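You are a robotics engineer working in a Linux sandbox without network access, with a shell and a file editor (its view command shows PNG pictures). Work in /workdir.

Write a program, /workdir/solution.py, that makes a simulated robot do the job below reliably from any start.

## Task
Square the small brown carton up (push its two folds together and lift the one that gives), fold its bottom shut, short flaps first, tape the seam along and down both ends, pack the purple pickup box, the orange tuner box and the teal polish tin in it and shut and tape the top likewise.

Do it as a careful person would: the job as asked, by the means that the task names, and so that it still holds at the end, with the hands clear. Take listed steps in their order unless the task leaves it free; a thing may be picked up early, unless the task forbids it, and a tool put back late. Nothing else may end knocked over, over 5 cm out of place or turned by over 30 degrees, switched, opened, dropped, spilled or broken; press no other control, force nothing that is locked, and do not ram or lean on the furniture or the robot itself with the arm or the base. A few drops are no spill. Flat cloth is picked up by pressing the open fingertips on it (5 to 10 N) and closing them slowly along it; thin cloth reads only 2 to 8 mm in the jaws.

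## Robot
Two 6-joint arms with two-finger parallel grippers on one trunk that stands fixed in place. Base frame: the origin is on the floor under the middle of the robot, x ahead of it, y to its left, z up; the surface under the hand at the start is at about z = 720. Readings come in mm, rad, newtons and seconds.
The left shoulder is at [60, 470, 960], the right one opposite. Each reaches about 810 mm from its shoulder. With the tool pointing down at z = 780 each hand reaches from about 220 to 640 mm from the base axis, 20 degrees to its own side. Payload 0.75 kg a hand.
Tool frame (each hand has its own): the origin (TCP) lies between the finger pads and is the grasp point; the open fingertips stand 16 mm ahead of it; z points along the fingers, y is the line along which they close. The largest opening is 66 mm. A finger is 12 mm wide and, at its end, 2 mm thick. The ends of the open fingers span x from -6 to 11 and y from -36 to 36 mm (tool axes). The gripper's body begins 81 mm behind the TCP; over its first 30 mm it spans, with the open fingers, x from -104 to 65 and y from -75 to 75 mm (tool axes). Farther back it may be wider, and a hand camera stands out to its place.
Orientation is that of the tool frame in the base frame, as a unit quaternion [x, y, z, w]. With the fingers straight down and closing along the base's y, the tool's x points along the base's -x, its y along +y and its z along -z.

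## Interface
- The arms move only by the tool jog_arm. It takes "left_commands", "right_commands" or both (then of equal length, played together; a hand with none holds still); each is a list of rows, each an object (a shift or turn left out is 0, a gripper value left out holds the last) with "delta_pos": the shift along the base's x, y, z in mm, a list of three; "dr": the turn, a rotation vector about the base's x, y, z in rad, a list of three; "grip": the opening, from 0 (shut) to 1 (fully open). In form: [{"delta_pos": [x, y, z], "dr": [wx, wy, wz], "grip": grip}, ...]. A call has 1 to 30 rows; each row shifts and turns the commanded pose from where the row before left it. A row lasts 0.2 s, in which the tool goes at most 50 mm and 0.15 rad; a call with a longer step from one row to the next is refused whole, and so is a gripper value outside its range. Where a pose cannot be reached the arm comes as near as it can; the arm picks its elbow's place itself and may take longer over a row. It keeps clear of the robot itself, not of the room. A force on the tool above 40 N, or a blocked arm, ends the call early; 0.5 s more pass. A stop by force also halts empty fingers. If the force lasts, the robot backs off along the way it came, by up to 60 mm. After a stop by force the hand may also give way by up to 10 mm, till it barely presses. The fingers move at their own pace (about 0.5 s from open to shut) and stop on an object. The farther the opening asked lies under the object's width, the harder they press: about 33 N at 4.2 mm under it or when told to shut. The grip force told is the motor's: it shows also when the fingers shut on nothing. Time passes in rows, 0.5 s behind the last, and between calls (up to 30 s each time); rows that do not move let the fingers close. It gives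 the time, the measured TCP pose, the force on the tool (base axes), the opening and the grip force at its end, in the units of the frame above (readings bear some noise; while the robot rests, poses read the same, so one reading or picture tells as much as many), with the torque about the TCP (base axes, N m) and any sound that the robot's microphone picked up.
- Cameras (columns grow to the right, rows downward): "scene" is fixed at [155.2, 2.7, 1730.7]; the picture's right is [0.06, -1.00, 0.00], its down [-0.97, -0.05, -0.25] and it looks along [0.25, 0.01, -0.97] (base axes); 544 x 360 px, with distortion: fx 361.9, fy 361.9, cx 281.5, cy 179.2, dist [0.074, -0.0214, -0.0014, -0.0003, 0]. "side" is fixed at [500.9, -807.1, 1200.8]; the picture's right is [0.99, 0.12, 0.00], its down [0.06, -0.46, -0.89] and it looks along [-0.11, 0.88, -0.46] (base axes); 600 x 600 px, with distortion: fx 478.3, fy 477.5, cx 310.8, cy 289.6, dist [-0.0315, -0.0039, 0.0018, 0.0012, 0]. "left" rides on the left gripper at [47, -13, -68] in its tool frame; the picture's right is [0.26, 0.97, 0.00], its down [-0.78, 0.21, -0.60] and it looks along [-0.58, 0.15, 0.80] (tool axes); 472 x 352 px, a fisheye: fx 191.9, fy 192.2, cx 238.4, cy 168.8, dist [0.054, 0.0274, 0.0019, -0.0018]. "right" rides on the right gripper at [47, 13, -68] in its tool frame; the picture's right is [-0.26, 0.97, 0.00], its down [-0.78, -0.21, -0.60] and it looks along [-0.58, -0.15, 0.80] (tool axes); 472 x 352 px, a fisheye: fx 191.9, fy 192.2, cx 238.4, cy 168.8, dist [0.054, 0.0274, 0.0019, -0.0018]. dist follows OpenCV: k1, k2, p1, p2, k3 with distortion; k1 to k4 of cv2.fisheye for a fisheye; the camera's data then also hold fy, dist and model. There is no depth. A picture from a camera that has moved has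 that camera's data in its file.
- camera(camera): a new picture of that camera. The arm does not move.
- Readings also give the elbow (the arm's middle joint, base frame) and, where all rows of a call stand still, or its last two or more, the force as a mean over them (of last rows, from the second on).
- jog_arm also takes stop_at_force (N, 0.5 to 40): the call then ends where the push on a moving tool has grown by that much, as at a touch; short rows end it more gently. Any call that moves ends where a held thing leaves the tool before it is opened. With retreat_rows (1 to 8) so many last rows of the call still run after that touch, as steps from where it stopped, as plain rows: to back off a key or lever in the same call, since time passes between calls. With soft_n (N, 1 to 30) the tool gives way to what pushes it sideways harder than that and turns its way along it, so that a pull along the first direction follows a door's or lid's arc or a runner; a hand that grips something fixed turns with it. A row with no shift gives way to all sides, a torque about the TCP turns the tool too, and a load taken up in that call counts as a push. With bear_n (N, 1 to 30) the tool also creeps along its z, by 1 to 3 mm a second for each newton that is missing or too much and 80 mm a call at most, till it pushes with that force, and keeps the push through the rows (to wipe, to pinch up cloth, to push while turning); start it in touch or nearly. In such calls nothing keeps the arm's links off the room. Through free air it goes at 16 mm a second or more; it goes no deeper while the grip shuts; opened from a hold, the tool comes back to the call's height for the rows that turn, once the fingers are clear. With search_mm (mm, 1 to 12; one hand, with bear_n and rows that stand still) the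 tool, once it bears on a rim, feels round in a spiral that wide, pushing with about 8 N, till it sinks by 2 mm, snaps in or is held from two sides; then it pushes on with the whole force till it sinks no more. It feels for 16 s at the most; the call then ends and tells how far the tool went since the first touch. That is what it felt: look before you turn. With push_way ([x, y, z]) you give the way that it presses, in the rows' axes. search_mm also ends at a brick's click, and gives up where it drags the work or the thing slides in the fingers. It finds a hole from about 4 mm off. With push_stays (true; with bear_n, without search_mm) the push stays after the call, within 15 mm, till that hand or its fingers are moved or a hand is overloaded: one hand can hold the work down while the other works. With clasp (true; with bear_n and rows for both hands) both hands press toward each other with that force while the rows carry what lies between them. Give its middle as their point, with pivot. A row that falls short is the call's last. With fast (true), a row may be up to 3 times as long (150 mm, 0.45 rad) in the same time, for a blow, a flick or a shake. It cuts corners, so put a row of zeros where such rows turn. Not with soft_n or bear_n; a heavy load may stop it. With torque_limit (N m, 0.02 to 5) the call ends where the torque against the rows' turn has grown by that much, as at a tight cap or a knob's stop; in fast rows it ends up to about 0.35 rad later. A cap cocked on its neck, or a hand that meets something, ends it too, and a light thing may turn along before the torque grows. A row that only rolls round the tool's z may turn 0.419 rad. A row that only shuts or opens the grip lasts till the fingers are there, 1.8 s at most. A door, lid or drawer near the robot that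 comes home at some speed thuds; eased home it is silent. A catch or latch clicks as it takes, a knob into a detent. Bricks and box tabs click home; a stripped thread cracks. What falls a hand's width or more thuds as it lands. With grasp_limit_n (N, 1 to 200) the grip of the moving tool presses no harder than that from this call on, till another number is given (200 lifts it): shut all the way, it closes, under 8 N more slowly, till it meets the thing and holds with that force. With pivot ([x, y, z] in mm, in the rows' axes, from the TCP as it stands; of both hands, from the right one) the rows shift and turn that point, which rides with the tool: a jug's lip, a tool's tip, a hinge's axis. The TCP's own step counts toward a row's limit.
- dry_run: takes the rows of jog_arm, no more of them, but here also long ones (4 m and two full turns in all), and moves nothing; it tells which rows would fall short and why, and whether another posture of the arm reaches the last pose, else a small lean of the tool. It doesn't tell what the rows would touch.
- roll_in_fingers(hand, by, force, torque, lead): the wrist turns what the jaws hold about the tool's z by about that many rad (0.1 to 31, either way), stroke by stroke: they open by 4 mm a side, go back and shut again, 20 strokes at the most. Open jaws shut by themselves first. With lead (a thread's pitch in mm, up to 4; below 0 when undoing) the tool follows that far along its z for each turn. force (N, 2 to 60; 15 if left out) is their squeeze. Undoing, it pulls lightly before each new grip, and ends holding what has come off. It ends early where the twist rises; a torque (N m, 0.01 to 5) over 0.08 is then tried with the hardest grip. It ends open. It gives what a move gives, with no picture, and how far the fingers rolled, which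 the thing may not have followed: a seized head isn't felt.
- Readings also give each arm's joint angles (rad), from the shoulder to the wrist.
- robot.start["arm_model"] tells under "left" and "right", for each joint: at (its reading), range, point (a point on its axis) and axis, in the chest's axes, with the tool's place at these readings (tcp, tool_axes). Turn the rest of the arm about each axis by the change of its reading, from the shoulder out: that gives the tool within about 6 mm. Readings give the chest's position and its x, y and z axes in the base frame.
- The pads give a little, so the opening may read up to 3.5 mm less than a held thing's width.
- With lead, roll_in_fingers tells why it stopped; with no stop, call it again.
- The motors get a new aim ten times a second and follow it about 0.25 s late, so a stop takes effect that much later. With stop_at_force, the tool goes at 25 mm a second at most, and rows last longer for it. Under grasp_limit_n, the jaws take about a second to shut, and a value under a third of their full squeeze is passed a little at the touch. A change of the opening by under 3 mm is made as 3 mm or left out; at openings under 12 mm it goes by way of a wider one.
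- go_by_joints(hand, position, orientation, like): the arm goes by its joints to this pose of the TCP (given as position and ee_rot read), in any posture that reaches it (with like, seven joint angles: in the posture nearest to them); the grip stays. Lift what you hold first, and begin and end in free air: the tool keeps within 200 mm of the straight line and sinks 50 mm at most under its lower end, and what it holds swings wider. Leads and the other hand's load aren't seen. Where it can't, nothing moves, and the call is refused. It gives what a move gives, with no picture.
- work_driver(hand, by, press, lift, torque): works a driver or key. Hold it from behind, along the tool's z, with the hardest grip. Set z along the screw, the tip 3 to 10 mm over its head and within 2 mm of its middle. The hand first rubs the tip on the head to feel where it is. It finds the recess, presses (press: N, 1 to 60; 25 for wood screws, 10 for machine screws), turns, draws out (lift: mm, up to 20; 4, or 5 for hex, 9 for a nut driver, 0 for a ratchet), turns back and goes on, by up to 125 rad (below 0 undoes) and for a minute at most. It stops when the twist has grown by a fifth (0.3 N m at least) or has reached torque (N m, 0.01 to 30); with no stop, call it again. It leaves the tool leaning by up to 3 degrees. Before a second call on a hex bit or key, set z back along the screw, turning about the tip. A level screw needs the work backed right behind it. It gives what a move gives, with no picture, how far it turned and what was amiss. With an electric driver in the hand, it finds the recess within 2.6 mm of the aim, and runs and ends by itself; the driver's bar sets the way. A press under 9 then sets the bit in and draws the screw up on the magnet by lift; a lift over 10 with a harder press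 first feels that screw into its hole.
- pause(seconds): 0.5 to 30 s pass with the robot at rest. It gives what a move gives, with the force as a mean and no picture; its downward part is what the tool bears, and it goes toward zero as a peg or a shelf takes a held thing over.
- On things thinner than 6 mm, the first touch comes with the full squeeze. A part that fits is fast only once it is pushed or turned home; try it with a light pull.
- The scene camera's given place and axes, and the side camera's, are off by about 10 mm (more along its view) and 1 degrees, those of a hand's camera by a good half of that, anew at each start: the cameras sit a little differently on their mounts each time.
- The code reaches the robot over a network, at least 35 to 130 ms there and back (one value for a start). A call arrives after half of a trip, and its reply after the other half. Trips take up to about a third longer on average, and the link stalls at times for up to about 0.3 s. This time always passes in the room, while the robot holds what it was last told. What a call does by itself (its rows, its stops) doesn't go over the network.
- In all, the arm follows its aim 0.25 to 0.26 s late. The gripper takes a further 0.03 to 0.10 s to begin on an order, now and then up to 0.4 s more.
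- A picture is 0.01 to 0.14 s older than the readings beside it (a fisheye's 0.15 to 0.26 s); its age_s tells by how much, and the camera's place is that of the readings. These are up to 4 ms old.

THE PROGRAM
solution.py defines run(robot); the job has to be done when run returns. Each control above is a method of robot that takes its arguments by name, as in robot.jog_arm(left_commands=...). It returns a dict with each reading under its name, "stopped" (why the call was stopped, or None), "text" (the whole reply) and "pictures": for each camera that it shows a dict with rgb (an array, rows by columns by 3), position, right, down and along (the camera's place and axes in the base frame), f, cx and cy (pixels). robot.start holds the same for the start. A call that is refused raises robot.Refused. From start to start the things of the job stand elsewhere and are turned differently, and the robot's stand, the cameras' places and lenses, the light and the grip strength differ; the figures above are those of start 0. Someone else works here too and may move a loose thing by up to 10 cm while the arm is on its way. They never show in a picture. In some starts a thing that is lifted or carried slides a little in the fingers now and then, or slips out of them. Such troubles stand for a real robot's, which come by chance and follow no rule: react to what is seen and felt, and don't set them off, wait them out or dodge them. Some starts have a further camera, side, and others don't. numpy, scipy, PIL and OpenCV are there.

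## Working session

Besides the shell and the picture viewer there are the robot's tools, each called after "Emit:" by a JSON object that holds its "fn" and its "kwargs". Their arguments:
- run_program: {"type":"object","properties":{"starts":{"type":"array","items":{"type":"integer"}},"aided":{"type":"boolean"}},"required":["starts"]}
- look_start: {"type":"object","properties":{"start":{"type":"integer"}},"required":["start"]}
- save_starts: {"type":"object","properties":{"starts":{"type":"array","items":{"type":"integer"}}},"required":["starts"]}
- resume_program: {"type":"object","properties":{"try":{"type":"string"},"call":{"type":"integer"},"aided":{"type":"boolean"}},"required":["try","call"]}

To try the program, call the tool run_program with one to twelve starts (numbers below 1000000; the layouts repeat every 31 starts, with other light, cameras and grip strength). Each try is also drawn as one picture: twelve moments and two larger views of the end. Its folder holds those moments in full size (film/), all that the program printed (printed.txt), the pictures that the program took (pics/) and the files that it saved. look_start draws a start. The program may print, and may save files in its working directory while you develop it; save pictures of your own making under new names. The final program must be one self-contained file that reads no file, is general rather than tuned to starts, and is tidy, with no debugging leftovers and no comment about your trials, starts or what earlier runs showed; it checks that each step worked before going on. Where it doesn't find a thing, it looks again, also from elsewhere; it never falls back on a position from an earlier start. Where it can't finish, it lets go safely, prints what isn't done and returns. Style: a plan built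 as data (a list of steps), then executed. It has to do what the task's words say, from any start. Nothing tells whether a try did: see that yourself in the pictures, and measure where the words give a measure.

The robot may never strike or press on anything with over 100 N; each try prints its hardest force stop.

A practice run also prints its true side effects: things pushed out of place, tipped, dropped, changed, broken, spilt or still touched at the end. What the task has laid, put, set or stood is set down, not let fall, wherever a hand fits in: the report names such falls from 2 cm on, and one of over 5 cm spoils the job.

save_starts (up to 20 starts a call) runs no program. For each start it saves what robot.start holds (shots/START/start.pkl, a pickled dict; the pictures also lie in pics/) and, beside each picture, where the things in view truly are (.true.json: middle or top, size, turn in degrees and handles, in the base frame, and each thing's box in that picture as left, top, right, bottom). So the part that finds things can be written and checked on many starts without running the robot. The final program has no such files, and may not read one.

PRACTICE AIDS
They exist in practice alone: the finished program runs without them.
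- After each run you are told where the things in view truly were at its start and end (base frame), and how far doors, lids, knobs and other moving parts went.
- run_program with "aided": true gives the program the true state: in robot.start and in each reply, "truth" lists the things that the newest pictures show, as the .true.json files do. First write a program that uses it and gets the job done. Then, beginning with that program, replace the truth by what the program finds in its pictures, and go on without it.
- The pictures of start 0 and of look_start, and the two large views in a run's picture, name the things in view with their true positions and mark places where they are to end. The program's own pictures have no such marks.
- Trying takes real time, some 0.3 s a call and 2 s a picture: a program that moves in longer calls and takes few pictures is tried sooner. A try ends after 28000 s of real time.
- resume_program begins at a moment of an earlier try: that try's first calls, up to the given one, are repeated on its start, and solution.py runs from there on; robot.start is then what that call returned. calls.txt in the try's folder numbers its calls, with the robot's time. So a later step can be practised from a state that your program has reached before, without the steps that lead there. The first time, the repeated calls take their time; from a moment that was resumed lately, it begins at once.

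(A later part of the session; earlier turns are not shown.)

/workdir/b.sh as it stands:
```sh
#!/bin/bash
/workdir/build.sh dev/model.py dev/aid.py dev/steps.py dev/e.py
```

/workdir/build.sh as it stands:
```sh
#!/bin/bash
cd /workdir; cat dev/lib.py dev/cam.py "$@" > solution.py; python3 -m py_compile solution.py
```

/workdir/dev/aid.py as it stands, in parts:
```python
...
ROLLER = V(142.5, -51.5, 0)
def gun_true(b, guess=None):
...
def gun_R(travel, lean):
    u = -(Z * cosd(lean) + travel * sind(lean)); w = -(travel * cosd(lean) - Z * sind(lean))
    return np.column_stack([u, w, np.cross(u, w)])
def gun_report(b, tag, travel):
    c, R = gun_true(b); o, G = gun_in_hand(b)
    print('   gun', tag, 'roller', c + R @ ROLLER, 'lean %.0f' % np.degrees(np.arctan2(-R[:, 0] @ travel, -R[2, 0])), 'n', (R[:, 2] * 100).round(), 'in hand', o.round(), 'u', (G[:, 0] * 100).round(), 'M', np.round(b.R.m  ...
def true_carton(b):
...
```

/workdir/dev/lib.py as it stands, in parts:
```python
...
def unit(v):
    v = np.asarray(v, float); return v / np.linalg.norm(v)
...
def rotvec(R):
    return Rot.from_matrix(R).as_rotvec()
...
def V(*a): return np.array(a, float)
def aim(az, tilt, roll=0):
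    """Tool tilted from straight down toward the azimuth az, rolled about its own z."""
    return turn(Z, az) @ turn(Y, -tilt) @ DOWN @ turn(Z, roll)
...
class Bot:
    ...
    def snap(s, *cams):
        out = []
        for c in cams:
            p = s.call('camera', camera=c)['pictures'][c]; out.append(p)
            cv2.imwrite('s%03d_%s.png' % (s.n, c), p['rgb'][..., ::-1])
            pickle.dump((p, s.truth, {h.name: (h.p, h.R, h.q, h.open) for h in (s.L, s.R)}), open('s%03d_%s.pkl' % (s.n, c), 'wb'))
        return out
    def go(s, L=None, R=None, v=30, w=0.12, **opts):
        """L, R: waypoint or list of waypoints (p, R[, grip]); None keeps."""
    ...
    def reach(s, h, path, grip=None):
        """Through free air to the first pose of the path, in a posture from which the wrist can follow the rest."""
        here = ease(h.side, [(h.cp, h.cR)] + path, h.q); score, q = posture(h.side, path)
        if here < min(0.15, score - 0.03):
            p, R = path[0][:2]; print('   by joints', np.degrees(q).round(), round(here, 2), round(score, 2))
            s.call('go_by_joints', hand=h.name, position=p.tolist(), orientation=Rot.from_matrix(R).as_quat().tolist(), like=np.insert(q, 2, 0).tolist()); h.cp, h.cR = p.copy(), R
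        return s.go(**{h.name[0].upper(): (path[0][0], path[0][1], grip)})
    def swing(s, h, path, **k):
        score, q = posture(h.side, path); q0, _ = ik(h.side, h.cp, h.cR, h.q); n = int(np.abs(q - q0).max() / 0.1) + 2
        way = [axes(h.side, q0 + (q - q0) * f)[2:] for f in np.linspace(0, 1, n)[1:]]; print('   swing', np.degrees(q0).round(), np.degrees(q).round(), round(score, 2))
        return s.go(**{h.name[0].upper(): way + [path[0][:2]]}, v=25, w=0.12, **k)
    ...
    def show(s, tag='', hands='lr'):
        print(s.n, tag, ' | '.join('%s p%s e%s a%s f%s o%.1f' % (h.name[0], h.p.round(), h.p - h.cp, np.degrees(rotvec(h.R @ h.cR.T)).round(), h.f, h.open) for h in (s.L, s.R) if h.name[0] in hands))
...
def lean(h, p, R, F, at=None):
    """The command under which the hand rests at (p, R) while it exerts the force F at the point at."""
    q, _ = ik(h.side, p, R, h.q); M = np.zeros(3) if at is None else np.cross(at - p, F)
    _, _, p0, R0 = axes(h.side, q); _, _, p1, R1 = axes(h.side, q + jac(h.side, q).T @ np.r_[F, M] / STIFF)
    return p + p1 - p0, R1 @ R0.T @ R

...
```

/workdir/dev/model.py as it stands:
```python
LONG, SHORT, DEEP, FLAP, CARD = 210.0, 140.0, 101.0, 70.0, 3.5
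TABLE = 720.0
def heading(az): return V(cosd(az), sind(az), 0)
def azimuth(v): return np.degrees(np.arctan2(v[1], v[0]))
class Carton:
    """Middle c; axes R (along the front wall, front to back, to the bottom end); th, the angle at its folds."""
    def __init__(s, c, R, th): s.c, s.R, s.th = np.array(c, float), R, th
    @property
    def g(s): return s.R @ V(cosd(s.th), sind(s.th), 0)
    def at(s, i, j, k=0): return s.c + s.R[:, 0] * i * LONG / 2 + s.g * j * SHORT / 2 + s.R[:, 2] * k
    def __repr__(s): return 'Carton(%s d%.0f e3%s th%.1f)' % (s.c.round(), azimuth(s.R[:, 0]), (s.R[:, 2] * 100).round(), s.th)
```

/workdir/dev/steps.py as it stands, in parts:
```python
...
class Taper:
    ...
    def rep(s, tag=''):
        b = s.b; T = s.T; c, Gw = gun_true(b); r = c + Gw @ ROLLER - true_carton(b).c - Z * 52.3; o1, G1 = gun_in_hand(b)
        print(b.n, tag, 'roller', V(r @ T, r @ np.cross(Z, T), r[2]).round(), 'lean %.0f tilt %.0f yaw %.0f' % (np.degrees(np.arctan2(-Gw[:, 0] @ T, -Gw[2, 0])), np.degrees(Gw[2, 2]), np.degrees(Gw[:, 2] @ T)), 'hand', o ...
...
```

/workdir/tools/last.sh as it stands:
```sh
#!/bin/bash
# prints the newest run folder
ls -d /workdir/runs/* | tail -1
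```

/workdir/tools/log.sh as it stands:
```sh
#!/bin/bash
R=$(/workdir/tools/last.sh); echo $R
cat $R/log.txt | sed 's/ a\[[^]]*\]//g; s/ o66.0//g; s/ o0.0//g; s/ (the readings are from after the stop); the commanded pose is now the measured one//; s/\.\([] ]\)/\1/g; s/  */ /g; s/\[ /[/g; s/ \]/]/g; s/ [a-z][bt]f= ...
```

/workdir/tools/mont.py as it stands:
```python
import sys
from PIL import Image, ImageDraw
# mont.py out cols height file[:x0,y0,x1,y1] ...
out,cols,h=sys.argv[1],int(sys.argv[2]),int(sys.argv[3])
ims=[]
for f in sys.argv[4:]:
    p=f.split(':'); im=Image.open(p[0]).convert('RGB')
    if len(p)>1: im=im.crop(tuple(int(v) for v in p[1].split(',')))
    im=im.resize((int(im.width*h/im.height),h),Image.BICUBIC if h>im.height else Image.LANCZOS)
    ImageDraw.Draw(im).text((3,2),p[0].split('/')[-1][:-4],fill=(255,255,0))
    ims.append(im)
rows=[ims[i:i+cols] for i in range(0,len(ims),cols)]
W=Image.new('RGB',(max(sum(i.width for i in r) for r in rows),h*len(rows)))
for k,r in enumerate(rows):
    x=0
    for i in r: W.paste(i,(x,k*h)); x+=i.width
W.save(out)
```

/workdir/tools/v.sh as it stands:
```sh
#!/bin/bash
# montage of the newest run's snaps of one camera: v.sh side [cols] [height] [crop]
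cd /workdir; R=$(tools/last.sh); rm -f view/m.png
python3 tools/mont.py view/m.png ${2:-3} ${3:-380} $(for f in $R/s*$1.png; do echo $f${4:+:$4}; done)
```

Emit:
{"fn": "resume_program", "kwargs": {"try": "038_start8", "call": 177, "aided": true}}

```text
start 8: the program ran to its end; ended at 498 s after 48 calls; force stops 0; side effects: order carton back bottom is still touched; tape gun is still touched; picture: runs/039_start8/film.png
truly, at the start (base frame, mm): small brown carton middle [357.0, -88.0, 722.0], turned -96.0 degrees; purple pickup box middle [477.0, 131.0, 749.0], turned -122.0 degrees; small brown carton inside top [313.0, -84.0, 793.0], turned -96.0 degrees; orange tuner box middle [399.0, 186.0, 751.0], turned -129.0 degrees; teal polish tin middle [322.0, 241.0, 754.0], turned -125.0 degrees; order board middle [399.0, 186.0, 724.0], turned -125.0 degrees; small brown carton left wall middle [361.0, -53.0, 728.0], turned to 2.0 degrees (shut 90.0, open 0.0); small brown carton left bottom flap middle [279.0, -45.0, 728.0], turned to 0.0 degrees (shut 90.0, open 0.0); small brown carton front bottom flap middle [271.0, -79.0, 722.0], turned to 0.0 degrees (shut 90.0, open 0.0); small brown carton left top flap middle [443.0, -62.0, 728.0], turned to 0.0 degrees (shut 90.0, open 0.0); small brown carton front top flap middle [443.0, -98.0, 722.0], turned to 0.0 degrees (shut 90.0, open 0.0); small brown carton back wall middle [342.0, -227.0, 731.0], turned to 178.0 degrees (shut 90.0, open 0.0); small brown carton back bottom flap middle [256.0, -218.0, 731.0], turned to 0.0 degrees (shut 90.0, open 0.0); small brown carton back top flap middle [428.0, -237.0, 731.0], turned to 0.0 degrees (shut 90.0, open 0.0); small brown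 carton right wall middle [338.0, -263.0, 724.0], turned to 2.0 degrees (shut 90.0, open 0.0); small brown carton right bottom flap middle [256.0, -254.0, 724.0], turned to -0.0 degrees (shut 90.0, open 0.0)
truly, at the end (base frame, mm): small brown carton middle [325.0, -168.0, 841.0], turned -41.0 degrees; purple pickup box middle [477.0, 131.0, 749.0], turned -122.0 degrees; small brown carton inside top [372.0, -114.0, 886.0], turned -41.0 degrees; orange tuner box middle [399.0, 186.0, 751.0], turned -129.0 degrees; teal polish tin middle [322.0, 241.0, 754.0], turned -125.0 degrees; small brown carton back bottom flap middle [397.0, -87.0, 892.0], turned to 90.3 degrees (shut 90.0, open 0.0); small brown carton back wall middle [421.0, -61.0, 841.0], turned to 90.4 degrees (shut 90.0, open 0.0); small brown carton right bottom flap middle [426.0, -161.0, 888.0], turned to 90.0 degrees (shut 90.0, open 0.0); red tape gun middle [209.0, 15.0, 1040.0], turned -61.0 degrees; small brown carton front bottom flap middle [349.0, -141.0, 892.0], turned to 90.2 degrees (shut 90.0, open 0.0); small brown carton left bottom flap middle [319.0, -67.0, 888.0], turned to 90.0 degrees (shut 90.0, open 0.0); small brown carton right wall middle [453.0, -185.0, 841.0], turned to 89.6 degrees (shut 90.0, open 0.0); small brown carton back top flap middle [420.0, -61.0, 755.0], turned to 0.3 degrees (shut 90.0, open 0.0); small brown carton left wall middle [293.0, -43.0, 841.0], turned to 89.6 degrees (shut 90.0, open 0.0); small brown carton right top flap middle [453.0, -185.0, 759.0], turned to 0.0 degrees (shut 90.0, open 0.0); small brown carton front top flap middle [325.0, -167.0, 755.0], turned to 1.2 degrees (shut 90.0, open 0.0)
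truly, parts that move: small brown carton left wall turns from 90 (shut) to 0 (open) degrees: 2 at the start, 2 to 89.7 on the way, 89.6 at the end; small brown carton left bottom flap turns from 90 (shut) to 0 (open) degrees: 0 at the start, 0 to 90 on the way, 90 at the end; small brown carton front bottom flap turns from 90 (shut) to 0 (open) degrees: 0 at the start, 0 to 90.3 on the way, 90.2 at the end; small brown carton left top flap turns from 90 (shut) to 0 (open) degrees: 0 at the start, 0 to 0 on the way, -0 at the end; small brown carton front top flap turns from 90 (shut) to 0 (open) degrees: 0 at the start, 0 to 2.9 on the way, 1.2 at the end; small brown carton back wall turns from 90 (shut) to 0 (open) degrees: 178 at the start, 90.3 to 178 on the way, 90.4 at the end; small brown carton back bottom flap turns from 90 (shut) to 0 (open) degrees: 0 at the start, 0 to 90.3 on the way, 90.3 at the end; small brown carton back top flap turns from 90 (shut) to 0 (open) degrees: 0 at the start, -0.9 to 2.1 on the way, 0.3 at the end
```

```bash
cd /workdir; tools/log.sh; tools/v.sh side 3 420 100,0,500,400
```

```text
/workdir/runs/039_start8

 swing [-15 -16 108 0 88 -169] [6 19 74 54 60 -62] 0.34
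178 turned roller [-199 -4 27] lean -14 tilt -3 yaw -3 hand [147 41 100] fR [3 -5] fL [-2 0] [378 -114 841] kb=52 fb=48 ft=2 lb=87 rb=87
[6 21.9 70.9 52.3 62.7 -61.6]
184 held l p[331 -77 913] e[1 -5 18] f[-2 4 19] o65 Carton([380 -112 841] d-40 e3[0 -0 100] th89.7) kb=90 fb=90 ft=2 lb=90 rb=90
185 roller [-143 15 -68] lean -16 tilt 2 yaw -4 hand [149 40 99] fR [-4 -5] fL [5 19] [380 -112 841] kb=90 fb=90 ft=2 lb=90 rb=90
186 roller [-136 12 -55] lean -17 tilt 2 yaw -2 hand [149 42 98] fR [-3 -5] fL [5 18] [380 -112 841] kb=90 fb=90 ft=2 lb=90 rb=90
187 roller [-138 9 -52] lean -16 tilt 3 yaw -0 hand [148 40 100] fR [-3 -5] fL [4 18] [380 -112 841] kb=90 fb=90 ft=2 lb=90 rb=90
189 roller [-117 10 -51] lean -16 tilt 3 yaw 0 hand [148 41 100] fR [-5 -4] fL [5 18] [380 -112 841] kb=90 fb=90 ft=2 lb=90 rb=90
190 roller [-118 10 -56] lean -13 tilt 3 yaw -1 hand [152 30 100] fR [-7 -5] fL [6 19] [380 -112 841] kb=90 fb=90 ft=2 lb=90 rb=90
 ! 191 None ['heard: rip']
191 roller [-119 11 -27] lean -12 tilt 3 yaw -3 hand [154 23 99] fR [-5 -7] fL [6 18] [380 -112 841] kb=90 fb=90 ft=2 lb=90 rb=90
193 roller [-119 10 -12] lean -9 tilt 4 yaw -1 hand [154 24 100] fR [-4 -7] fL [5 18] [380 -112 841] kb=90 fb=90 ft=2 lb=90 rb=90
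194 roller [-118 12 -2] lean -5 tilt 3 yaw -2 hand [152 28 103] fR [-4 -4] fL [3 18] [380 -112 841] kb=90 fb=90 ft=2 lb=90 rb=90
195 roller [-119 8 -1] lean -0 tilt 2 yaw -1 hand [149 32 108] fR [-3 -3] fL [4 18] [380 -112 841] kb=90 fb=90 ft=2 lb=90 rb=90
 ! 196 None ['heard: rip, rip']
196 roller [-37 4 11] lean -2 tilt 1 yaw -3 hand [149 47 107] fR [1 -2] fL [2 17] [380 -112 841] kb=90 fb=90 ft=2 lb=90 rb=90
 ! 197 None ['heard: rip, rip, rip']
197 roller [33 6 12] lean -3 tilt 2 yaw -1 hand [149 51 106] fR [-0 2] fL [3 18] [380 -112 841] kb=90 fb=90 ft=2 lb=90 rb=90
198 left off roller [29 6 12] lean -4 tilt 1 yaw -2 hand [148 53 108] fR [1 -1] fL [-4 -2] [373 -107 841] kb=90 kt=2 fb=90 lb=90 rb=90
 ! 203 None ['heard: rip, rip']
203 roller [74 6 11] lean 1 tilt 1 yaw 1 hand [150 55 108] fR [-1 2] fL [6 -0] [373 -107 841] kb=90 kt=2 fb=90 lb=90 rb=90
207 left on roller [76 2 12] lean 1 tilt 1 yaw 1 hand [148 56 108] fR [0 -0] fL [9 24] [371 -110 841] kb=90 fb=90 ft=3 lb=90 rb=90
208 roller [127 18 -4] lean 15 tilt 4 yaw 0 hand [158 61 104] fR [-1 -5] fL [6 23] [371 -110 841] kb=90 fb=90 ft=3 lb=90 rb=90
209 roller [134 22 -10] lean 25 tilt 5 yaw -0 hand [162 60 102] fR [-3 -5] fL [6 22] [371 -111 841] kb=90 fb=90 ft=3 lb=90 rb=90
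210 roller [124 18 -18] lean 36 tilt 5 yaw 2 hand [163 66 102] fR [-1 -5] fL [6 22] [371 -111 841] kb=90 fb=90 ft=3 lb=90 rb=90
211 roller [122 19 -28] lean 47 tilt 4 yaw 5 hand [164 77 97] fR [1 -4] fL [4 21] [372 -112 841] kb=90 fb=90 ft=2 lb=90 rb=90
214 roller [123 21 -51] lean 52 tilt 4 yaw 6 hand [166 81 93] fR [5 -2] fL [3 20] [373 -114 841] kb=90 fb=90 ft=1 lb=90 rb=90
215 roller [123 25 -81] lean 51 tilt 3 yaw 8 hand [168 81 91] fR [6 -3] fL [2 20] [373 -114 841] kb=90 fb=90 ft=1 lb=90 rb=90
217 roller [123 23 -78] lean 46 tilt 5 yaw 6 hand [166 80 91] fR [7 -4] fL [3 21] [373 -114 841] kb=90 fb=90 ft=1 lb=90 rb=90
218 roller [132 23 -70] lean 36 tilt 6 yaw 4 hand [165 82 90] fR [8 -2] fL [3 21] [373 -114 841] kb=90 fb=90 ft=1 lb=90 rb=90
219 roller [140 18 -63] lean 26 tilt 5 yaw 4 hand [163 81 92] fR [9 0] fL [3 20] [373 -114 841] kb=90 fb=90 ft=1 lb=90 rb=90
220 roller [149 16 -54] lean 15 tilt 5 yaw 1 hand [160 80 91] fR [8 4] fL [3 20] [373 -114 841] kb=90 fb=90 ft=1 lb=90 rb=90
 ! 222 None ['heard: snap']
222 roller [184 19 -55] lean 14 tilt 5 yaw 2 hand [161 76 94] fR [-2 -4] fL [4 22] [373 -114 841] kb=90 fb=90 ft=1 lb=90 rb=90
223 roller [225 17 -4] lean 14 tilt 5 yaw 2 hand [160 76 95] fR [-2 -4] fL [4 22] [373 -114 841] kb=90 fb=90 ft=1 lb=90 rb=90
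```

View /workdir/view/m.png

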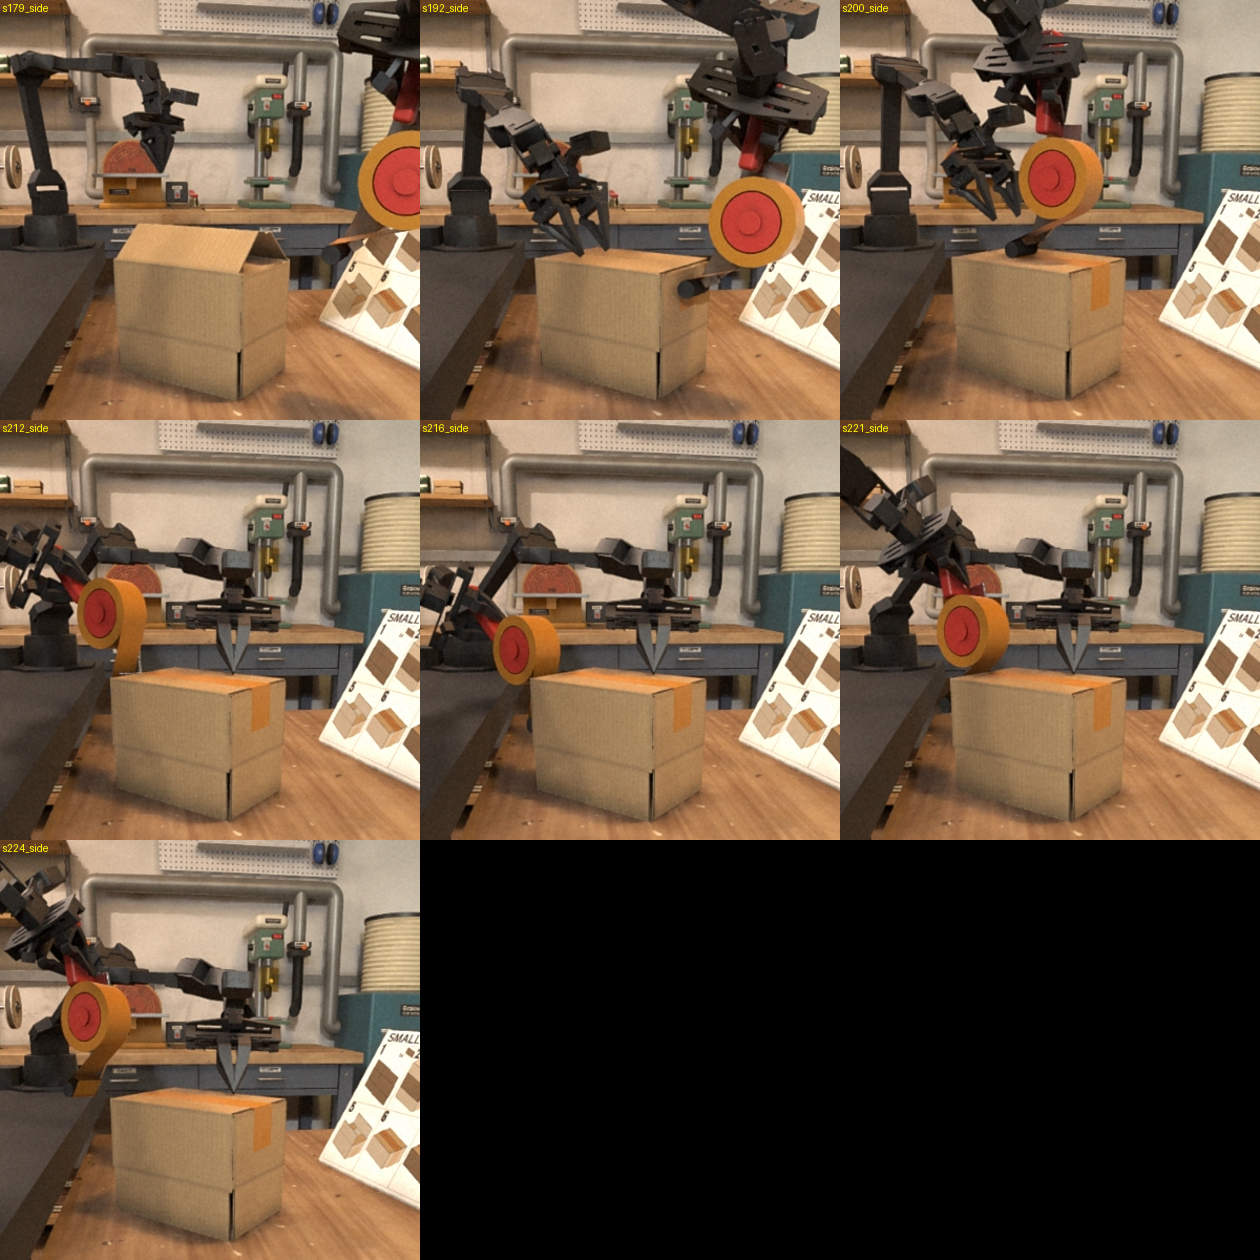

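```bash
cd /workdir
cat > dev/e.py <<'E'
RESUME=(39,225)
def main(b):
    L, R = b.L, b.R; t = Taper(b); T = t.T; n = np.cross(Z, T)
    b.go(L=(L.p + Z * 60, None)); 
    c, G = b.mem['gun']; az = azimuth(G[:, 0]); p = c + G @ V(-46, -18, 0); p[2] = 741; Rg = aim(az - 9, 0, 180)
    b.go(R=[(R.cp + Z * 80, None), (R.cp + Z * 80 - T * 250, None)]); b.swing(R, [(p + Z * 250, Rg), (p, Rg)]); gun_report(b, 'over', X)
    b.reach(L, [(t.top + T * 175 + Z * 30, aim(azimuth(-T), 35))], 1); b.snap('left', 'scene')
    b.go(L=(L.cp + Z * 80, None)); b.snap('left')
    b.go(R=(p + Z * 120, Rg), v=15); gun_report(b, '120', X)
    for z in (90, 60, 40, 20, 5): b.go(R=(p + Z * z, Rg), v=6); gun_report(b, z, X); b.show('', 'r')
    b.go(R=(None, None, 0.8)); gun_report(b, 'open', X); b.go(R=(R.cp + Z * 100, None)); b.snap('side')
E
./b.sh; tail -2 runs/039_start8/calls.txt
```

```text
224 497.3 s camera
225 497.4 s camera
```

Emit:
{"fn": "resume_program", "kwargs": {"try": "039_start8", "call": 225, "aided": true}}

```text
start 8: the program ran to its end; ended at 528 s after 18 calls; force stops 0; side effects: none; picture: runs/040_start8/film.png
truly, at the start (base frame, mm): small brown carton middle [357.0, -88.0, 722.0], turned -96.0 degrees; purple pickup box middle [477.0, 131.0, 749.0], turned -122.0 degrees; small brown carton inside top [313.0, -84.0, 793.0], turned -96.0 degrees; orange tuner box middle [399.0, 186.0, 751.0], turned -129.0 degrees; teal polish tin middle [322.0, 241.0, 754.0], turned -125.0 degrees; order board middle [399.0, 186.0, 724.0], turned -125.0 degrees; small brown carton left wall middle [361.0, -53.0, 728.0], turned to 2.0 degrees (shut 90.0, open 0.0); small brown carton left bottom flap middle [279.0, -45.0, 728.0], turned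 to 0.0 degrees (shut 90.0, open 0.0); small brown carton front bottom flap middle [271.0, -79.0, 722.0], turned to 0.0 degrees (shut 90.0, open 0.0); small brown carton left top flap middle [443.0, -62.0, 728.0], turned to 0.0 degrees (shut 90.0, open 0.0); small brown carton front top flap middle [443.0, -98.0, 722.0], turned to 0.0 degrees (shut 90.0, open 0.0); small brown carton back wall middle [342.0, -227.0, 731.0], turned to 178.0 degrees (shut 90.0, open 0.0); small brown carton back bottom flap middle [256.0, -218.0, 731.0], turned to 0.0 degrees (shut 90.0, open 0.0); small brown carton back top flap middle [428.0, -237.0, 731.0], turned to 0.0 degrees (shut 90.0, open 0.0); small brown carton right wall middle [338.0, -263.0, 724.0], turned to 2.0 degrees (shut 90.0, open 0.0); small brown carton right bottom flap middle [256.0, -254.0, 724.0], turned to -0.0 degrees (shut 90.0, open 0.0)
truly, at the end (base frame, mm): small brown carton middle [306.0, -129.0, 841.0], turned -32.0 degrees; purple pickup box middle [477.0, 131.0, 749.0], turned -122.0 degrees; small brown carton inside top [344.0, -68.0, 886.0], turned -32.0 degrees; orange tuner box middle [399.0, 186.0, 751.0], turned -129.0 degrees; teal polish tin middle [322.0, 241.0, 754.0], turned -125.0 degrees; small brown carton left bottom flap middle [283.0, -31.0, 888.0], turned to 90.0 degrees (shut 90.0, open 0.0); red tape gun middle [374.0, -553.0, 749.0], turned -29.0 degrees; small brown carton left wall middle [253.0, -12.0, 841.0], turned to 89.6 degrees (shut 90.0, open 0.0); small brown carton back bottom flap middle [363.0, -38.0, 892.0], turned to 90.3 degrees (shut 90.0, open 0.0); small brown carton front bottom flap middle [325.0, -99.0, 892.0], turned to 90.2 degrees (shut 90.0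, open 0.0); small brown carton back wall middle [382.0, -8.0, 841.0], turned to 90.4 degrees (shut 90.0, open 0.0); small brown carton right bottom flap middle [405.0, -106.0, 888.0], turned to 90.0 degrees (shut 90.0, open 0.0); small brown carton left top flap middle [253.0, -12.0, 759.0], turned to -0.0 degrees (shut 90.0, open 0.0); small brown carton back top flap middle [382.0, -8.0, 755.0], turned to 1.5 degrees (shut 90.0, open 0.0); small brown carton right wall middle [435.0, -125.0, 841.0], turned to 89.6 degrees (shut 90.0, open 0.0); small brown carton front top flap middle [306.0, -129.0, 755.0], turned to 0.8 degrees (shut 90.0, open 0.0)
truly, parts that move: small brown carton left wall turns from 90 (shut) to 0 (open) degrees: 2 at the start, 2 to 89.7 on the way, 89.6 at the end; small brown carton left bottom flap turns from 90 (shut) to 0 (open) degrees: 0 at the start, 0 to 90 on the way, 90 at the end; small brown carton front bottom flap turns from 90 (shut) to 0 (open) degrees: 0 at the start, 0 to 90.3 on the way, 90.2 at the end; small brown carton left top flap turns from 90 (shut) to 0 (open) degrees: 0 at the start, 0 to 0 on the way, -0 at the end; small brown carton front top flap turns from 90 (shut) to 0 (open) degrees: 0 at the start, 0 to 2.9 on the way, 0.8 at the end; small brown carton back wall turns from 90 (shut) to 0 (open) degrees: 178 at the start, 90.3 to 178 on the way, 90.4 at the end; small brown carton back bottom flap turns from 90 (shut) to 0 (open) degrees: 0 at the start, 0 to 90.3 on the way, 90.3 at the end; small brown carton back top flap turns from 90 (shut) to 0 (open) degrees: 0 at the start, -0.9 to 2.1 on the way, 1.5 at the end
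```

```bash
cd /workdir; tools/log.sh;  R=$(tools/last.sh); python3 tools/mont.py view/m.png 3 400 $R/s*.png runs/039_start8/s188_left.png runs/039_start8/s201_left.png
```

```text
/workdir/runs/040_start8

 ? ik left margin -0.02 jump 0.16 [48.4 56.3 23.9 29.5 73.5 -48.5] [429.5 -88 972.6]
 swing [53 -6 92 -22 43 -3] [-14 -14 119 0 76 -168] 0.07
 gun over roller [440.6 -636.1 863.7] lean -40 n [61 -38 69] in hand [146 43 128] u [71 5 71] M [2 20 0]
 by joints [76 16 103 -34 36 58] -0.02 0.7
 gun 120 roller [437.3 -642.3 743.9] lean -40 n [59 -39 71] in hand [146 51 127] u [71 8 70] M [11 32 0]
 gun 90 roller [456.5 -652.7 746] lean -53 n [46 -30 84] in hand [166 53 96] u [83 9 55] M [-19 2 1]
236 r p[328 -534 842] e[1.6 2.9 11] f[-0.7 0.5 1.5] o21.9
 gun 60 roller [468.8 -660.3 748.3] lean -65 n [30 -22 93] in hand [180 55 63] u [92 10 37] M [-21 3 0]
237 r p[329 -534 811] e[2.4 2.8 9.9] f[-0.5 0.6 0.1] o21.9
 gun 40 roller [473.9 -662.7 749.5] lean -72 n [22 -16 96] in hand [185 56 43] u [96 10 27] M [-23 -1 -5]
238 r p[330 -534 792] e[2.9 2.5 11.4] f[-0.6 1.1 0.4] o21.9
 gun 20 roller [475.2 -664.8 751.9] lean -80 n [15 -6 99] in hand [188 58 20] u [98 11 15] M [-23 0 3]
239 r p[329 -534 772] e[2.1 2.8 10.6] f[0 0.1 0.6] o21.9
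 gun 5 roller [474.9 -665.5 748.8] lean -84 n [7 -4 100] in hand [187 59 9] u [99 11 9] M [-24 -4 -3]
240 r p[329 -534 757] e[2.4 2.6 10.9] f[-0.4 0.1 0.1] o21.9
 gun open roller [473.5 -667.3 749] lean -90 n [-0 0 100] in hand [187 61 8] u [100 8 -0] M [-1 -5 2]
```

View /workdir/view/m.png

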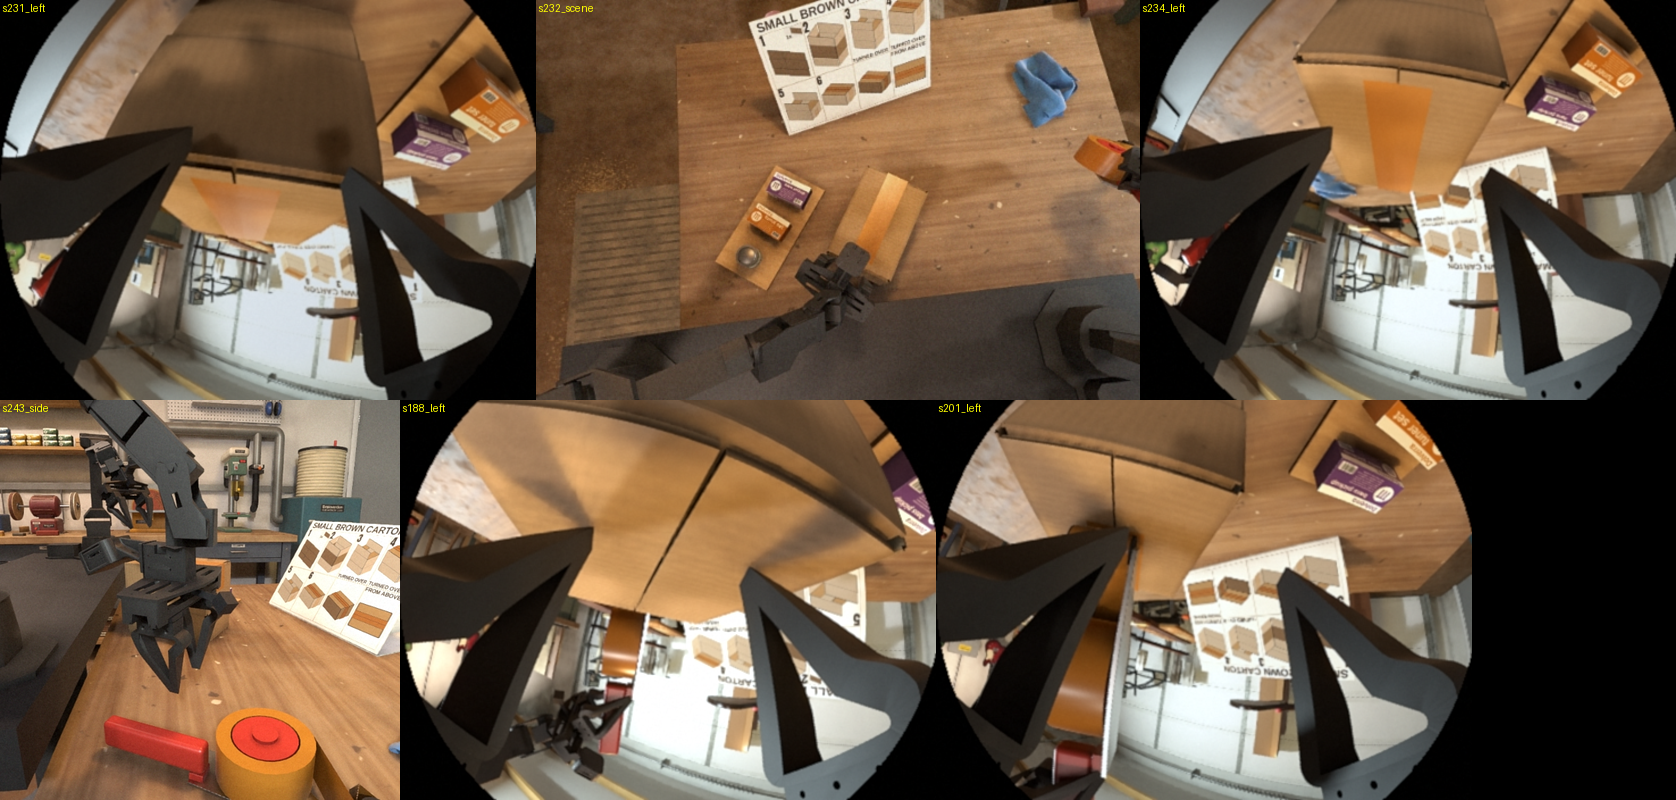

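```bash
cd /workdir
cat >> dev/steps.py <<'E'
class Servo(Taper):
    def __init__(s, b):
        Taper.__init__(s, b); s.off = np.zeros(3); s.rot = np.eye(3)
    def step(s, a, z, lam, F=None, v=4, tries=1, gain=0.7, w=0.06):
        b = s.b
        for k in range(tries):
            m = true_carton(b); s.top = m.c + Z * 52.3; s.T = -m.R[:, 0] * np.sign(-m.R[1, 0]) * V(1, 1, 0)
            f = None if F is None else s.T * F[0] + Z * F[1]
            Rg = s.rot @ gun_R(s.T, lam) @ s.G.T; want = s.top + s.T * a + Z * z; p = want + s.off
            q = (p - Rg @ s.o, Rg) if F is None else lean(b.R, p - Rg @ s.o, Rg, f, p)
            r = b.go(R=q, v=v, w=w); c, Gw = gun_true(b); e = want - (c + Gw @ ROLLER)
            if F is not None: e = e - unit(f) * (e @ unit(f))
            s.off = s.off + gain * e; s.rot = Rot.from_rotvec(gain * rotvec(gun_R(s.T, lam) @ Gw.T)).as_matrix() @ s.rot
        s.rep('(%d %d %d %s) off%s' % (a, z, lam, F, V(s.off @ s.T, s.off @ np.cross(Z, s.T), s.off[2]).round())); return r
E
cat > dev/e.py <<'E'
RESUME=(39,207)
def main(b):
    L, R = b.L, b.R; t = Servo(b); T = t.T; n = np.cross(Z, T); t.off = Z * 4
    t.step(76, 11, 5, (0, -6), tries=2); t.step(84, 11, 20, (0, -6), tries=2); t.step(88, 11, 35, (0, -6), tries=2); t.step(92, 11, 50, (0, -6), tries=2); t.step(98, 11, 55, (0, -6), tries=2); b.snap('left')
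    t.step(104, 11, 55, (0, -5), tries=1); t.step(112, 10, 55, (0, -2), tries=1); t.step(120, 2, 55, None, tries=2); t.step(122, -6, 55, None, tries=2)
    t.step(119, -6, 55, (-4, 0)); t.step(119, -6, 55, (-8, 0)); t.step(119, -20, 55, (-8, 0)); t.step(119, -40, 55, (-8, 0)); t.step(119, -60, 55, (-8, 0)); b.snap('left', 'scene')
    for lam in (45, 35, 25): t.step(119, -60, lam, (-7, 0))
    t.step(160, -50, 25); t.step(170, 60, 25)
    b.go(L=(L.p + Z * 40, None)); b.go(L=(L.p + Z * 60 - n * 100, None)); b.go(R=(R.cp + Z * 60 + n * 100, None)); b.go(R=(R.cp - T * 200 + n * 50, None))
    b.reach(L, [(t.top + T * 175 + Z * 90, aim(azimuth(-T), 35))], 1); b.snap('left')
E
./b.sh
```

```text
(no output)
```

Emit:
{"fn": "resume_program", "kwargs": {"try": "039_start8", "call": 207, "aided": true}}

```text
start 8: the program ran to its end; ended at 524 s after 33 calls; force stops 0; side effects: tape gun is still touched; picture: runs/041_start8/film.png
truly, at the start (base frame, mm): small brown carton middle [357.0, -88.0, 722.0], turned -96.0 degrees; purple pickup box middle [477.0, 131.0, 749.0], turned -122.0 degrees; small brown carton inside top [313.0, -84.0, 793.0], turned -96.0 degrees; orange tuner box middle [399.0, 186.0, 751.0], turned -129.0 degrees; teal polish tin middle [322.0, 241.0, 754.0], turned -125.0 degrees; order board middle [399.0, 186.0, 724.0], turned -125.0 degrees; small brown carton left wall middle [361.0, -53.0, 728.0], turned to 2.0 degrees (shut 90.0, open 0.0); small brown carton left bottom flap middle [279.0, -45.0, 728.0], turned to 0.0 degrees (shut 90.0, open 0.0); small brown carton front bottom flap middle [271.0, -79.0, 722.0], turned to 0.0 degrees (shut 90.0, open 0.0); small brown carton left top flap middle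 [443.0, -62.0, 728.0], turned to 0.0 degrees (shut 90.0, open 0.0); small brown carton front top flap middle [443.0, -98.0, 722.0], turned to 0.0 degrees (shut 90.0, open 0.0); small brown carton back wall middle [342.0, -227.0, 731.0], turned to 178.0 degrees (shut 90.0, open 0.0); small brown carton back bottom flap middle [256.0, -218.0, 731.0], turned to 0.0 degrees (shut 90.0, open 0.0); small brown carton back top flap middle [428.0, -237.0, 731.0], turned to 0.0 degrees (shut 90.0, open 0.0); small brown carton right wall middle [338.0, -263.0, 724.0], turned to 2.0 degrees (shut 90.0, open 0.0); small brown carton right bottom flap middle [256.0, -254.0, 724.0], turned to -0.0 degrees (shut 90.0, open 0.0)
truly, at the end (base frame, mm): small brown carton middle [327.0, -164.0, 841.0], turned -40.0 degrees; purple pickup box middle [477.0, 131.0, 749.0], turned -122.0 degrees; small brown carton inside top [374.0, -109.0, 886.0], turned -40.0 degrees; orange tuner box middle [399.0, 186.0, 751.0], turned -129.0 degrees; teal polish tin middle [322.0, 241.0, 754.0], turned -125.0 degrees; red tape gun middle [228.0, 25.0, 1096.0], turned -38.0 degrees; small brown carton back bottom flap middle [398.0, -82.0, 892.0], turned to 90.3 degrees (shut 90.0, open 0.0); small brown carton back wall middle [421.0, -55.0, 841.0], turned to 90.4 degrees (shut 90.0, open 0.0); small brown carton right bottom flap middle [428.0, -155.0, 888.0], turned to 90.0 degrees (shut 90.0, open 0.0); small brown carton left bottom flap middle [319.0, -64.0, 888.0], turned to 90.0 degrees (shut 90.0, open 0.0); small brown carton front bottom flap middle [350.0, -137.0, 892.0], turned to 90.3 degrees (shut 90.0, open 0.0); small brown carton right wall middle [456.0, -178.0, 841.0],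 turned to 89.6 degrees (shut 90.0, open 0.0); small brown carton back top flap middle [420.0, -56.0, 755.0], turned to 1.6 degrees (shut 90.0, open 0.0); small brown carton left wall middle [292.0, -40.0, 841.0], turned to 89.6 degrees (shut 90.0, open 0.0); small brown carton right top flap middle [456.0, -178.0, 759.0], turned to 0.0 degrees (shut 90.0, open 0.0); small brown carton left top flap middle [292.0, -40.0, 759.0], turned to -0.0 degrees (shut 90.0, open 0.0)
truly, parts that move: small brown carton left wall turns from 90 (shut) to 0 (open) degrees: 2 at the start, 2 to 89.7 on the way, 89.6 at the end; small brown carton left bottom flap turns from 90 (shut) to 0 (open) degrees: 0 at the start, 0 to 90 on the way, 90 at the end; small brown carton front bottom flap turns from 90 (shut) to 0 (open) degrees: 0 at the start, 0 to 90.3 on the way, 90.3 at the end; small brown carton left top flap turns from 90 (shut) to 0 (open) degrees: 0 at the start, 0 to 0 on the way, -0 at the end; small brown carton front top flap turns from 90 (shut) to 0 (open) degrees: 0 at the start, 0 to 3.3 on the way, 0.5 at the end; small brown carton back wall turns from 90 (shut) to 0 (open) degrees: 178 at the start, 90.3 to 178 on the way, 90.4 at the end; small brown carton back bottom flap turns from 90 (shut) to 0 (open) degrees: 0 at the start, 0 to 90.3 on the way, 90.3 at the end; small brown carton back top flap turns from 90 (shut) to 0 (open) degrees: 0 at the start, -1.3 to 2.4 on the way, 1.6 at the end
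```

```bash
cd /workdir; tools/log.sh | sed 's/ kb=.*//';  R=$(tools/last.sh); python3 tools/mont.py view/m.png 2 400 $R/s*.png
```

```text
/workdir/runs/041_start8

209 (76 11 5 (0, -6)) off[-1 -11 4] roller [77 8 11] lean 5 tilt 4 yaw 1 hand [156 61 99] fR [0 7] fL [8 22] [371 -110 841]
211 (84 11 20 (0, -6)) off[3 -29 4] roller [82 12 11] lean 21 tilt 4 yaw 1 hand [170 59 87] fR [1 6] fL [6 23] [371 -111 841]
213 (88 11 35 (0, -6)) off[21 -52 4] roller [75 16 11] lean 40 tilt 6 yaw 1 hand [185 43 69] fR [2 7] fL [6 23] [371 -111 841]
215 (92 11 50 (0, -6)) off[37 -76 4] roller [81 16 10] lean 54 tilt 6 yaw 3 hand [196 31 51] fR [2 4] fL [6 22] [371 -111 841]
 ! 216 None ['heard: rip']
217 (98 11 55 (0, -6)) off[47 -82 4] roller [92 1 9] lean 56 tilt 1 yaw 1 hand [197 30 49] fR [2 5] fL [6 22] [371 -111 841]
219 (104 11 55 (0, -5)) off[55 -81 4] roller [93 -1 10] lean 56 tilt 1 yaw 0 hand [197 28 49] fR [-0 2] fL [7 22] [371 -111 841]
220 (112 10 55 (0, -2)) off[25 -76 4] roller [155 -7 -26] lean 39 tilt -6 yaw 5 hand [193 59 49] fR [-3 -4] fL [7 22] [371 -111 841]
222 (120 2 55 None) off[16 -70 26] roller [122 -3 -7] lean 54 tilt -1 yaw -1 hand [190 64 51] fR [-1 -5] fL [6 22] [371 -111 841]
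224 (122 -6 55 None) off[18 -68 24] roller [121 -1 -5] lean 55 tilt -0 yaw -0 hand [190 64 51] fR [-3 -4] fL [5 22] [371 -111 841]
225 (119 -6 55 (-4, 0)) off[18 -68 27] roller [120 -1 -10] lean 54 tilt -1 yaw 1 hand [189 70 51] fR [2 -4] fL [4 21] [371 -111 841]
 ! 226 None ['heard: rip']
226 (119 -6 55 (-8, 0)) off[18 -70 34] roller [122 3 -17] lean 52 tilt 0 yaw 2 hand [186 79 48] fR [8 -4] fL [3 20] [372 -112 841]
 ! 227 None ['heard: rip']
227 (119 -20 55 (-8, 0)) off[17 -80 39] roller [122 14 -27] lean 52 tilt -1 yaw 8 hand [186 87 35] fR [9 -4] fL [2 19] [373 -113 841]
 ! 228 None ['heard: rip']
228 (119 -40 55 (-8, 0)) off[16 -86 47] roller [121 8 -51] lean 53 tilt 0 yaw 2 hand [186 89 35] fR [11 -5] fL [2 20] [373 -113 841]
229 (119 -60 55 (-8, 0)) off[16 -87 44] roller [122 2 -56] lean 51 tilt -1 yaw 1 hand [183 96 34] fR [8 -2] fL [2 20] [373 -114 841]
232 (119 -60 45 (-7, 0)) off[16 -88 48] roller [121 1 -65] lean 45 tilt 4 yaw -1 hand [181 95 34] fR [8 -6] fL [2 21] [373 -114 841]
 ! 233 None ['heard: snap']
233 (119 -60 35 (-7, 0)) off[15 -88 46] roller [124 2 -57] lean 37 tilt 5 yaw -2 hand [178 96 35] fR [8 -6] fL [3 20] [375 -114 841]
234 (119 -60 25 (-7, 0)) off[14 -89 41] roller [130 0 -54] lean 27 tilt 5 yaw -4 hand [177 96 35] fR [9 -4] fL [1 20] [375 -115 841]
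235 (160 -50 25 None) off[17 -81 35] roller [155 -11 -40] lean 31 tilt -1 yaw -5 hand [185 78 45] fR [-2 -3] fL [3 21] [375 -115 841]
236 (170 60 25 None) off[10 -75 41] roller [181 -9 51] lean 28 tilt 1 yaw -3 hand [182 78 46] fR [0 -6] fL [2 20] [375 -115 841]
 ? ik left margin -0.11 jump 0.16 [38.1 59.9 11.3 32.7 86.4 -52.4] [500.4 -11.9 1002]
 ! 238 None ['left hand out of reach, approached as far as the arm can: row 4 (row 4: the arm is stretched; short by 28.0 mm and 0.0 rad)']
122, in go
 if r['stopped'] and 'as was asked' not in r['stopped'] and s.strict: raise RuntimeError(r['stopped'])
 ^^^^^^^^^^^^^^^^^^^^^^^^^^^^^^^^
RuntimeError: out of reach
```

View /workdir/view/m.png

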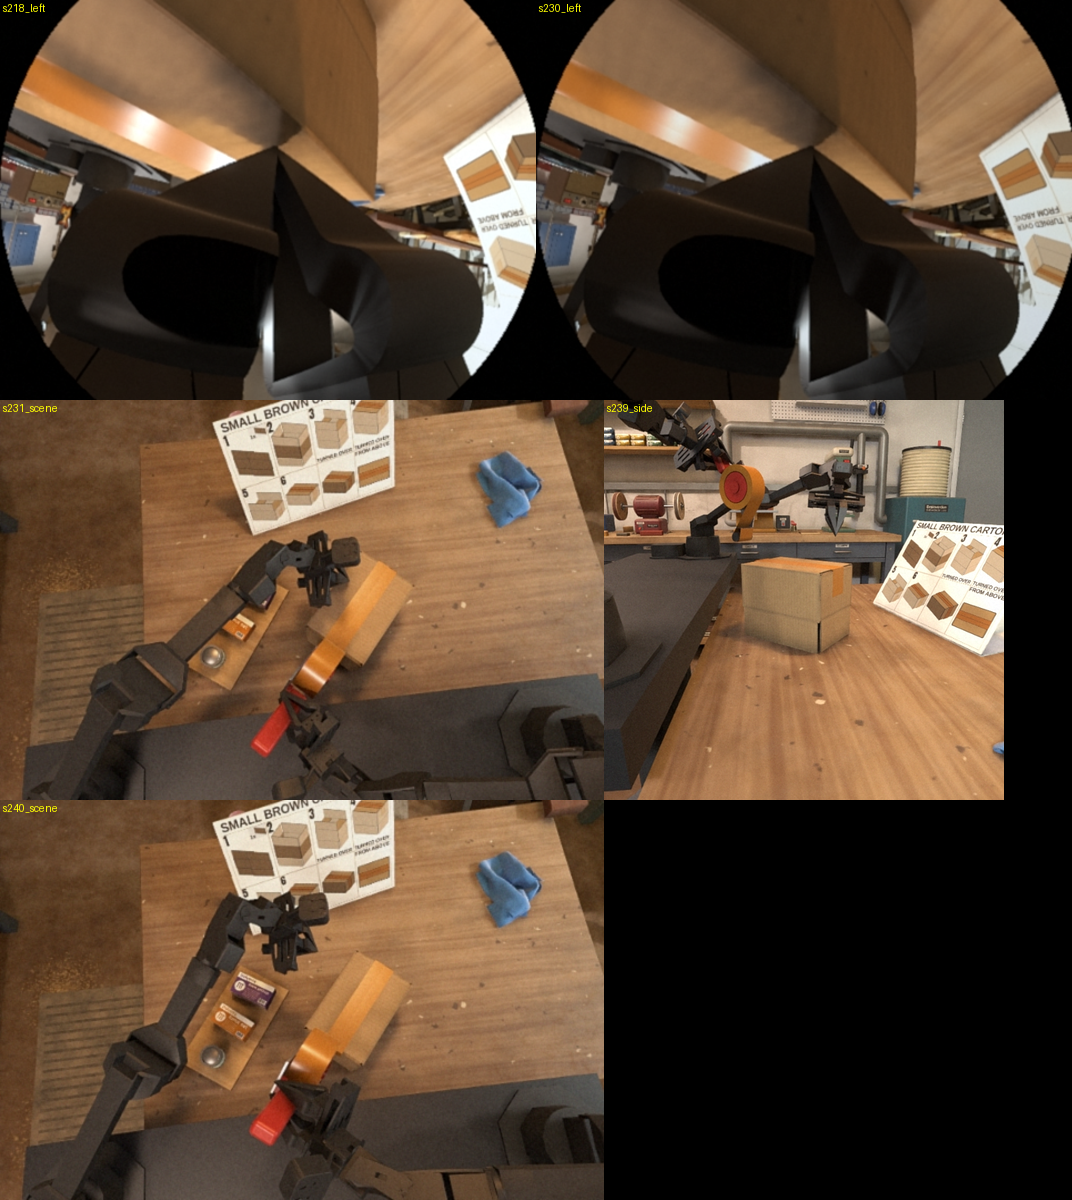

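```bash
cd /workdir
cat tools/layouts.py | head -40
```

```text
exec(open('/workdir/tools/common.py').read())
S=0.17; W,H=200,150
im=np.full((H*5,W*7,3),255,np.uint8)
for s in range(31):
    T=truth(s); ox,oy=(s%7)*W,(s//7)*H
    def px(p): return (int(ox+W/2-10-p[1]*S),int(oy+H+15-p[0]*S))
    def rect(c,yaw,l,w,col):
        d=turn(Z,yaw)@X; a=np.cross(Z,d); c=V(*c)
        cv2.polylines(im,[np.array([px(c+d*l/2*i+a*w/2*j) for i,j in ((1,1),(1,-1),(-1,-1),(-1,1))])],True,col)
    t=T['carton']; d=turn(Z,t['yaw'])@X; rect(V(*t['centre'])+70*d,t['yaw'],350,241,(150,90,20))
    for k,col in (('order board',(0,0,0)),('purple pickup box',(150,0,200)),('orange tuner box',(255,120,0)),('teal polish tin',(0,160,160)),('red tape gun',(255,0,0))):
        if k in T: t=T[k]; rect(t['centre'],t['yaw'],*t['size'][:2],col)
    cv2.line(im,px((175,500)),px((175,-600)),(120,120,120)); cv2.drawMarker(im,px((400,0)),(0,0,255),0,6); cv2.drawMarker(im,px((400,-100)),(0,0,255),0,6)
    cv2.putText(im,str(s),(ox+4,oy+14),0,0.5,(0,0,0))
save('/workdir/view/layouts.png',im)
```

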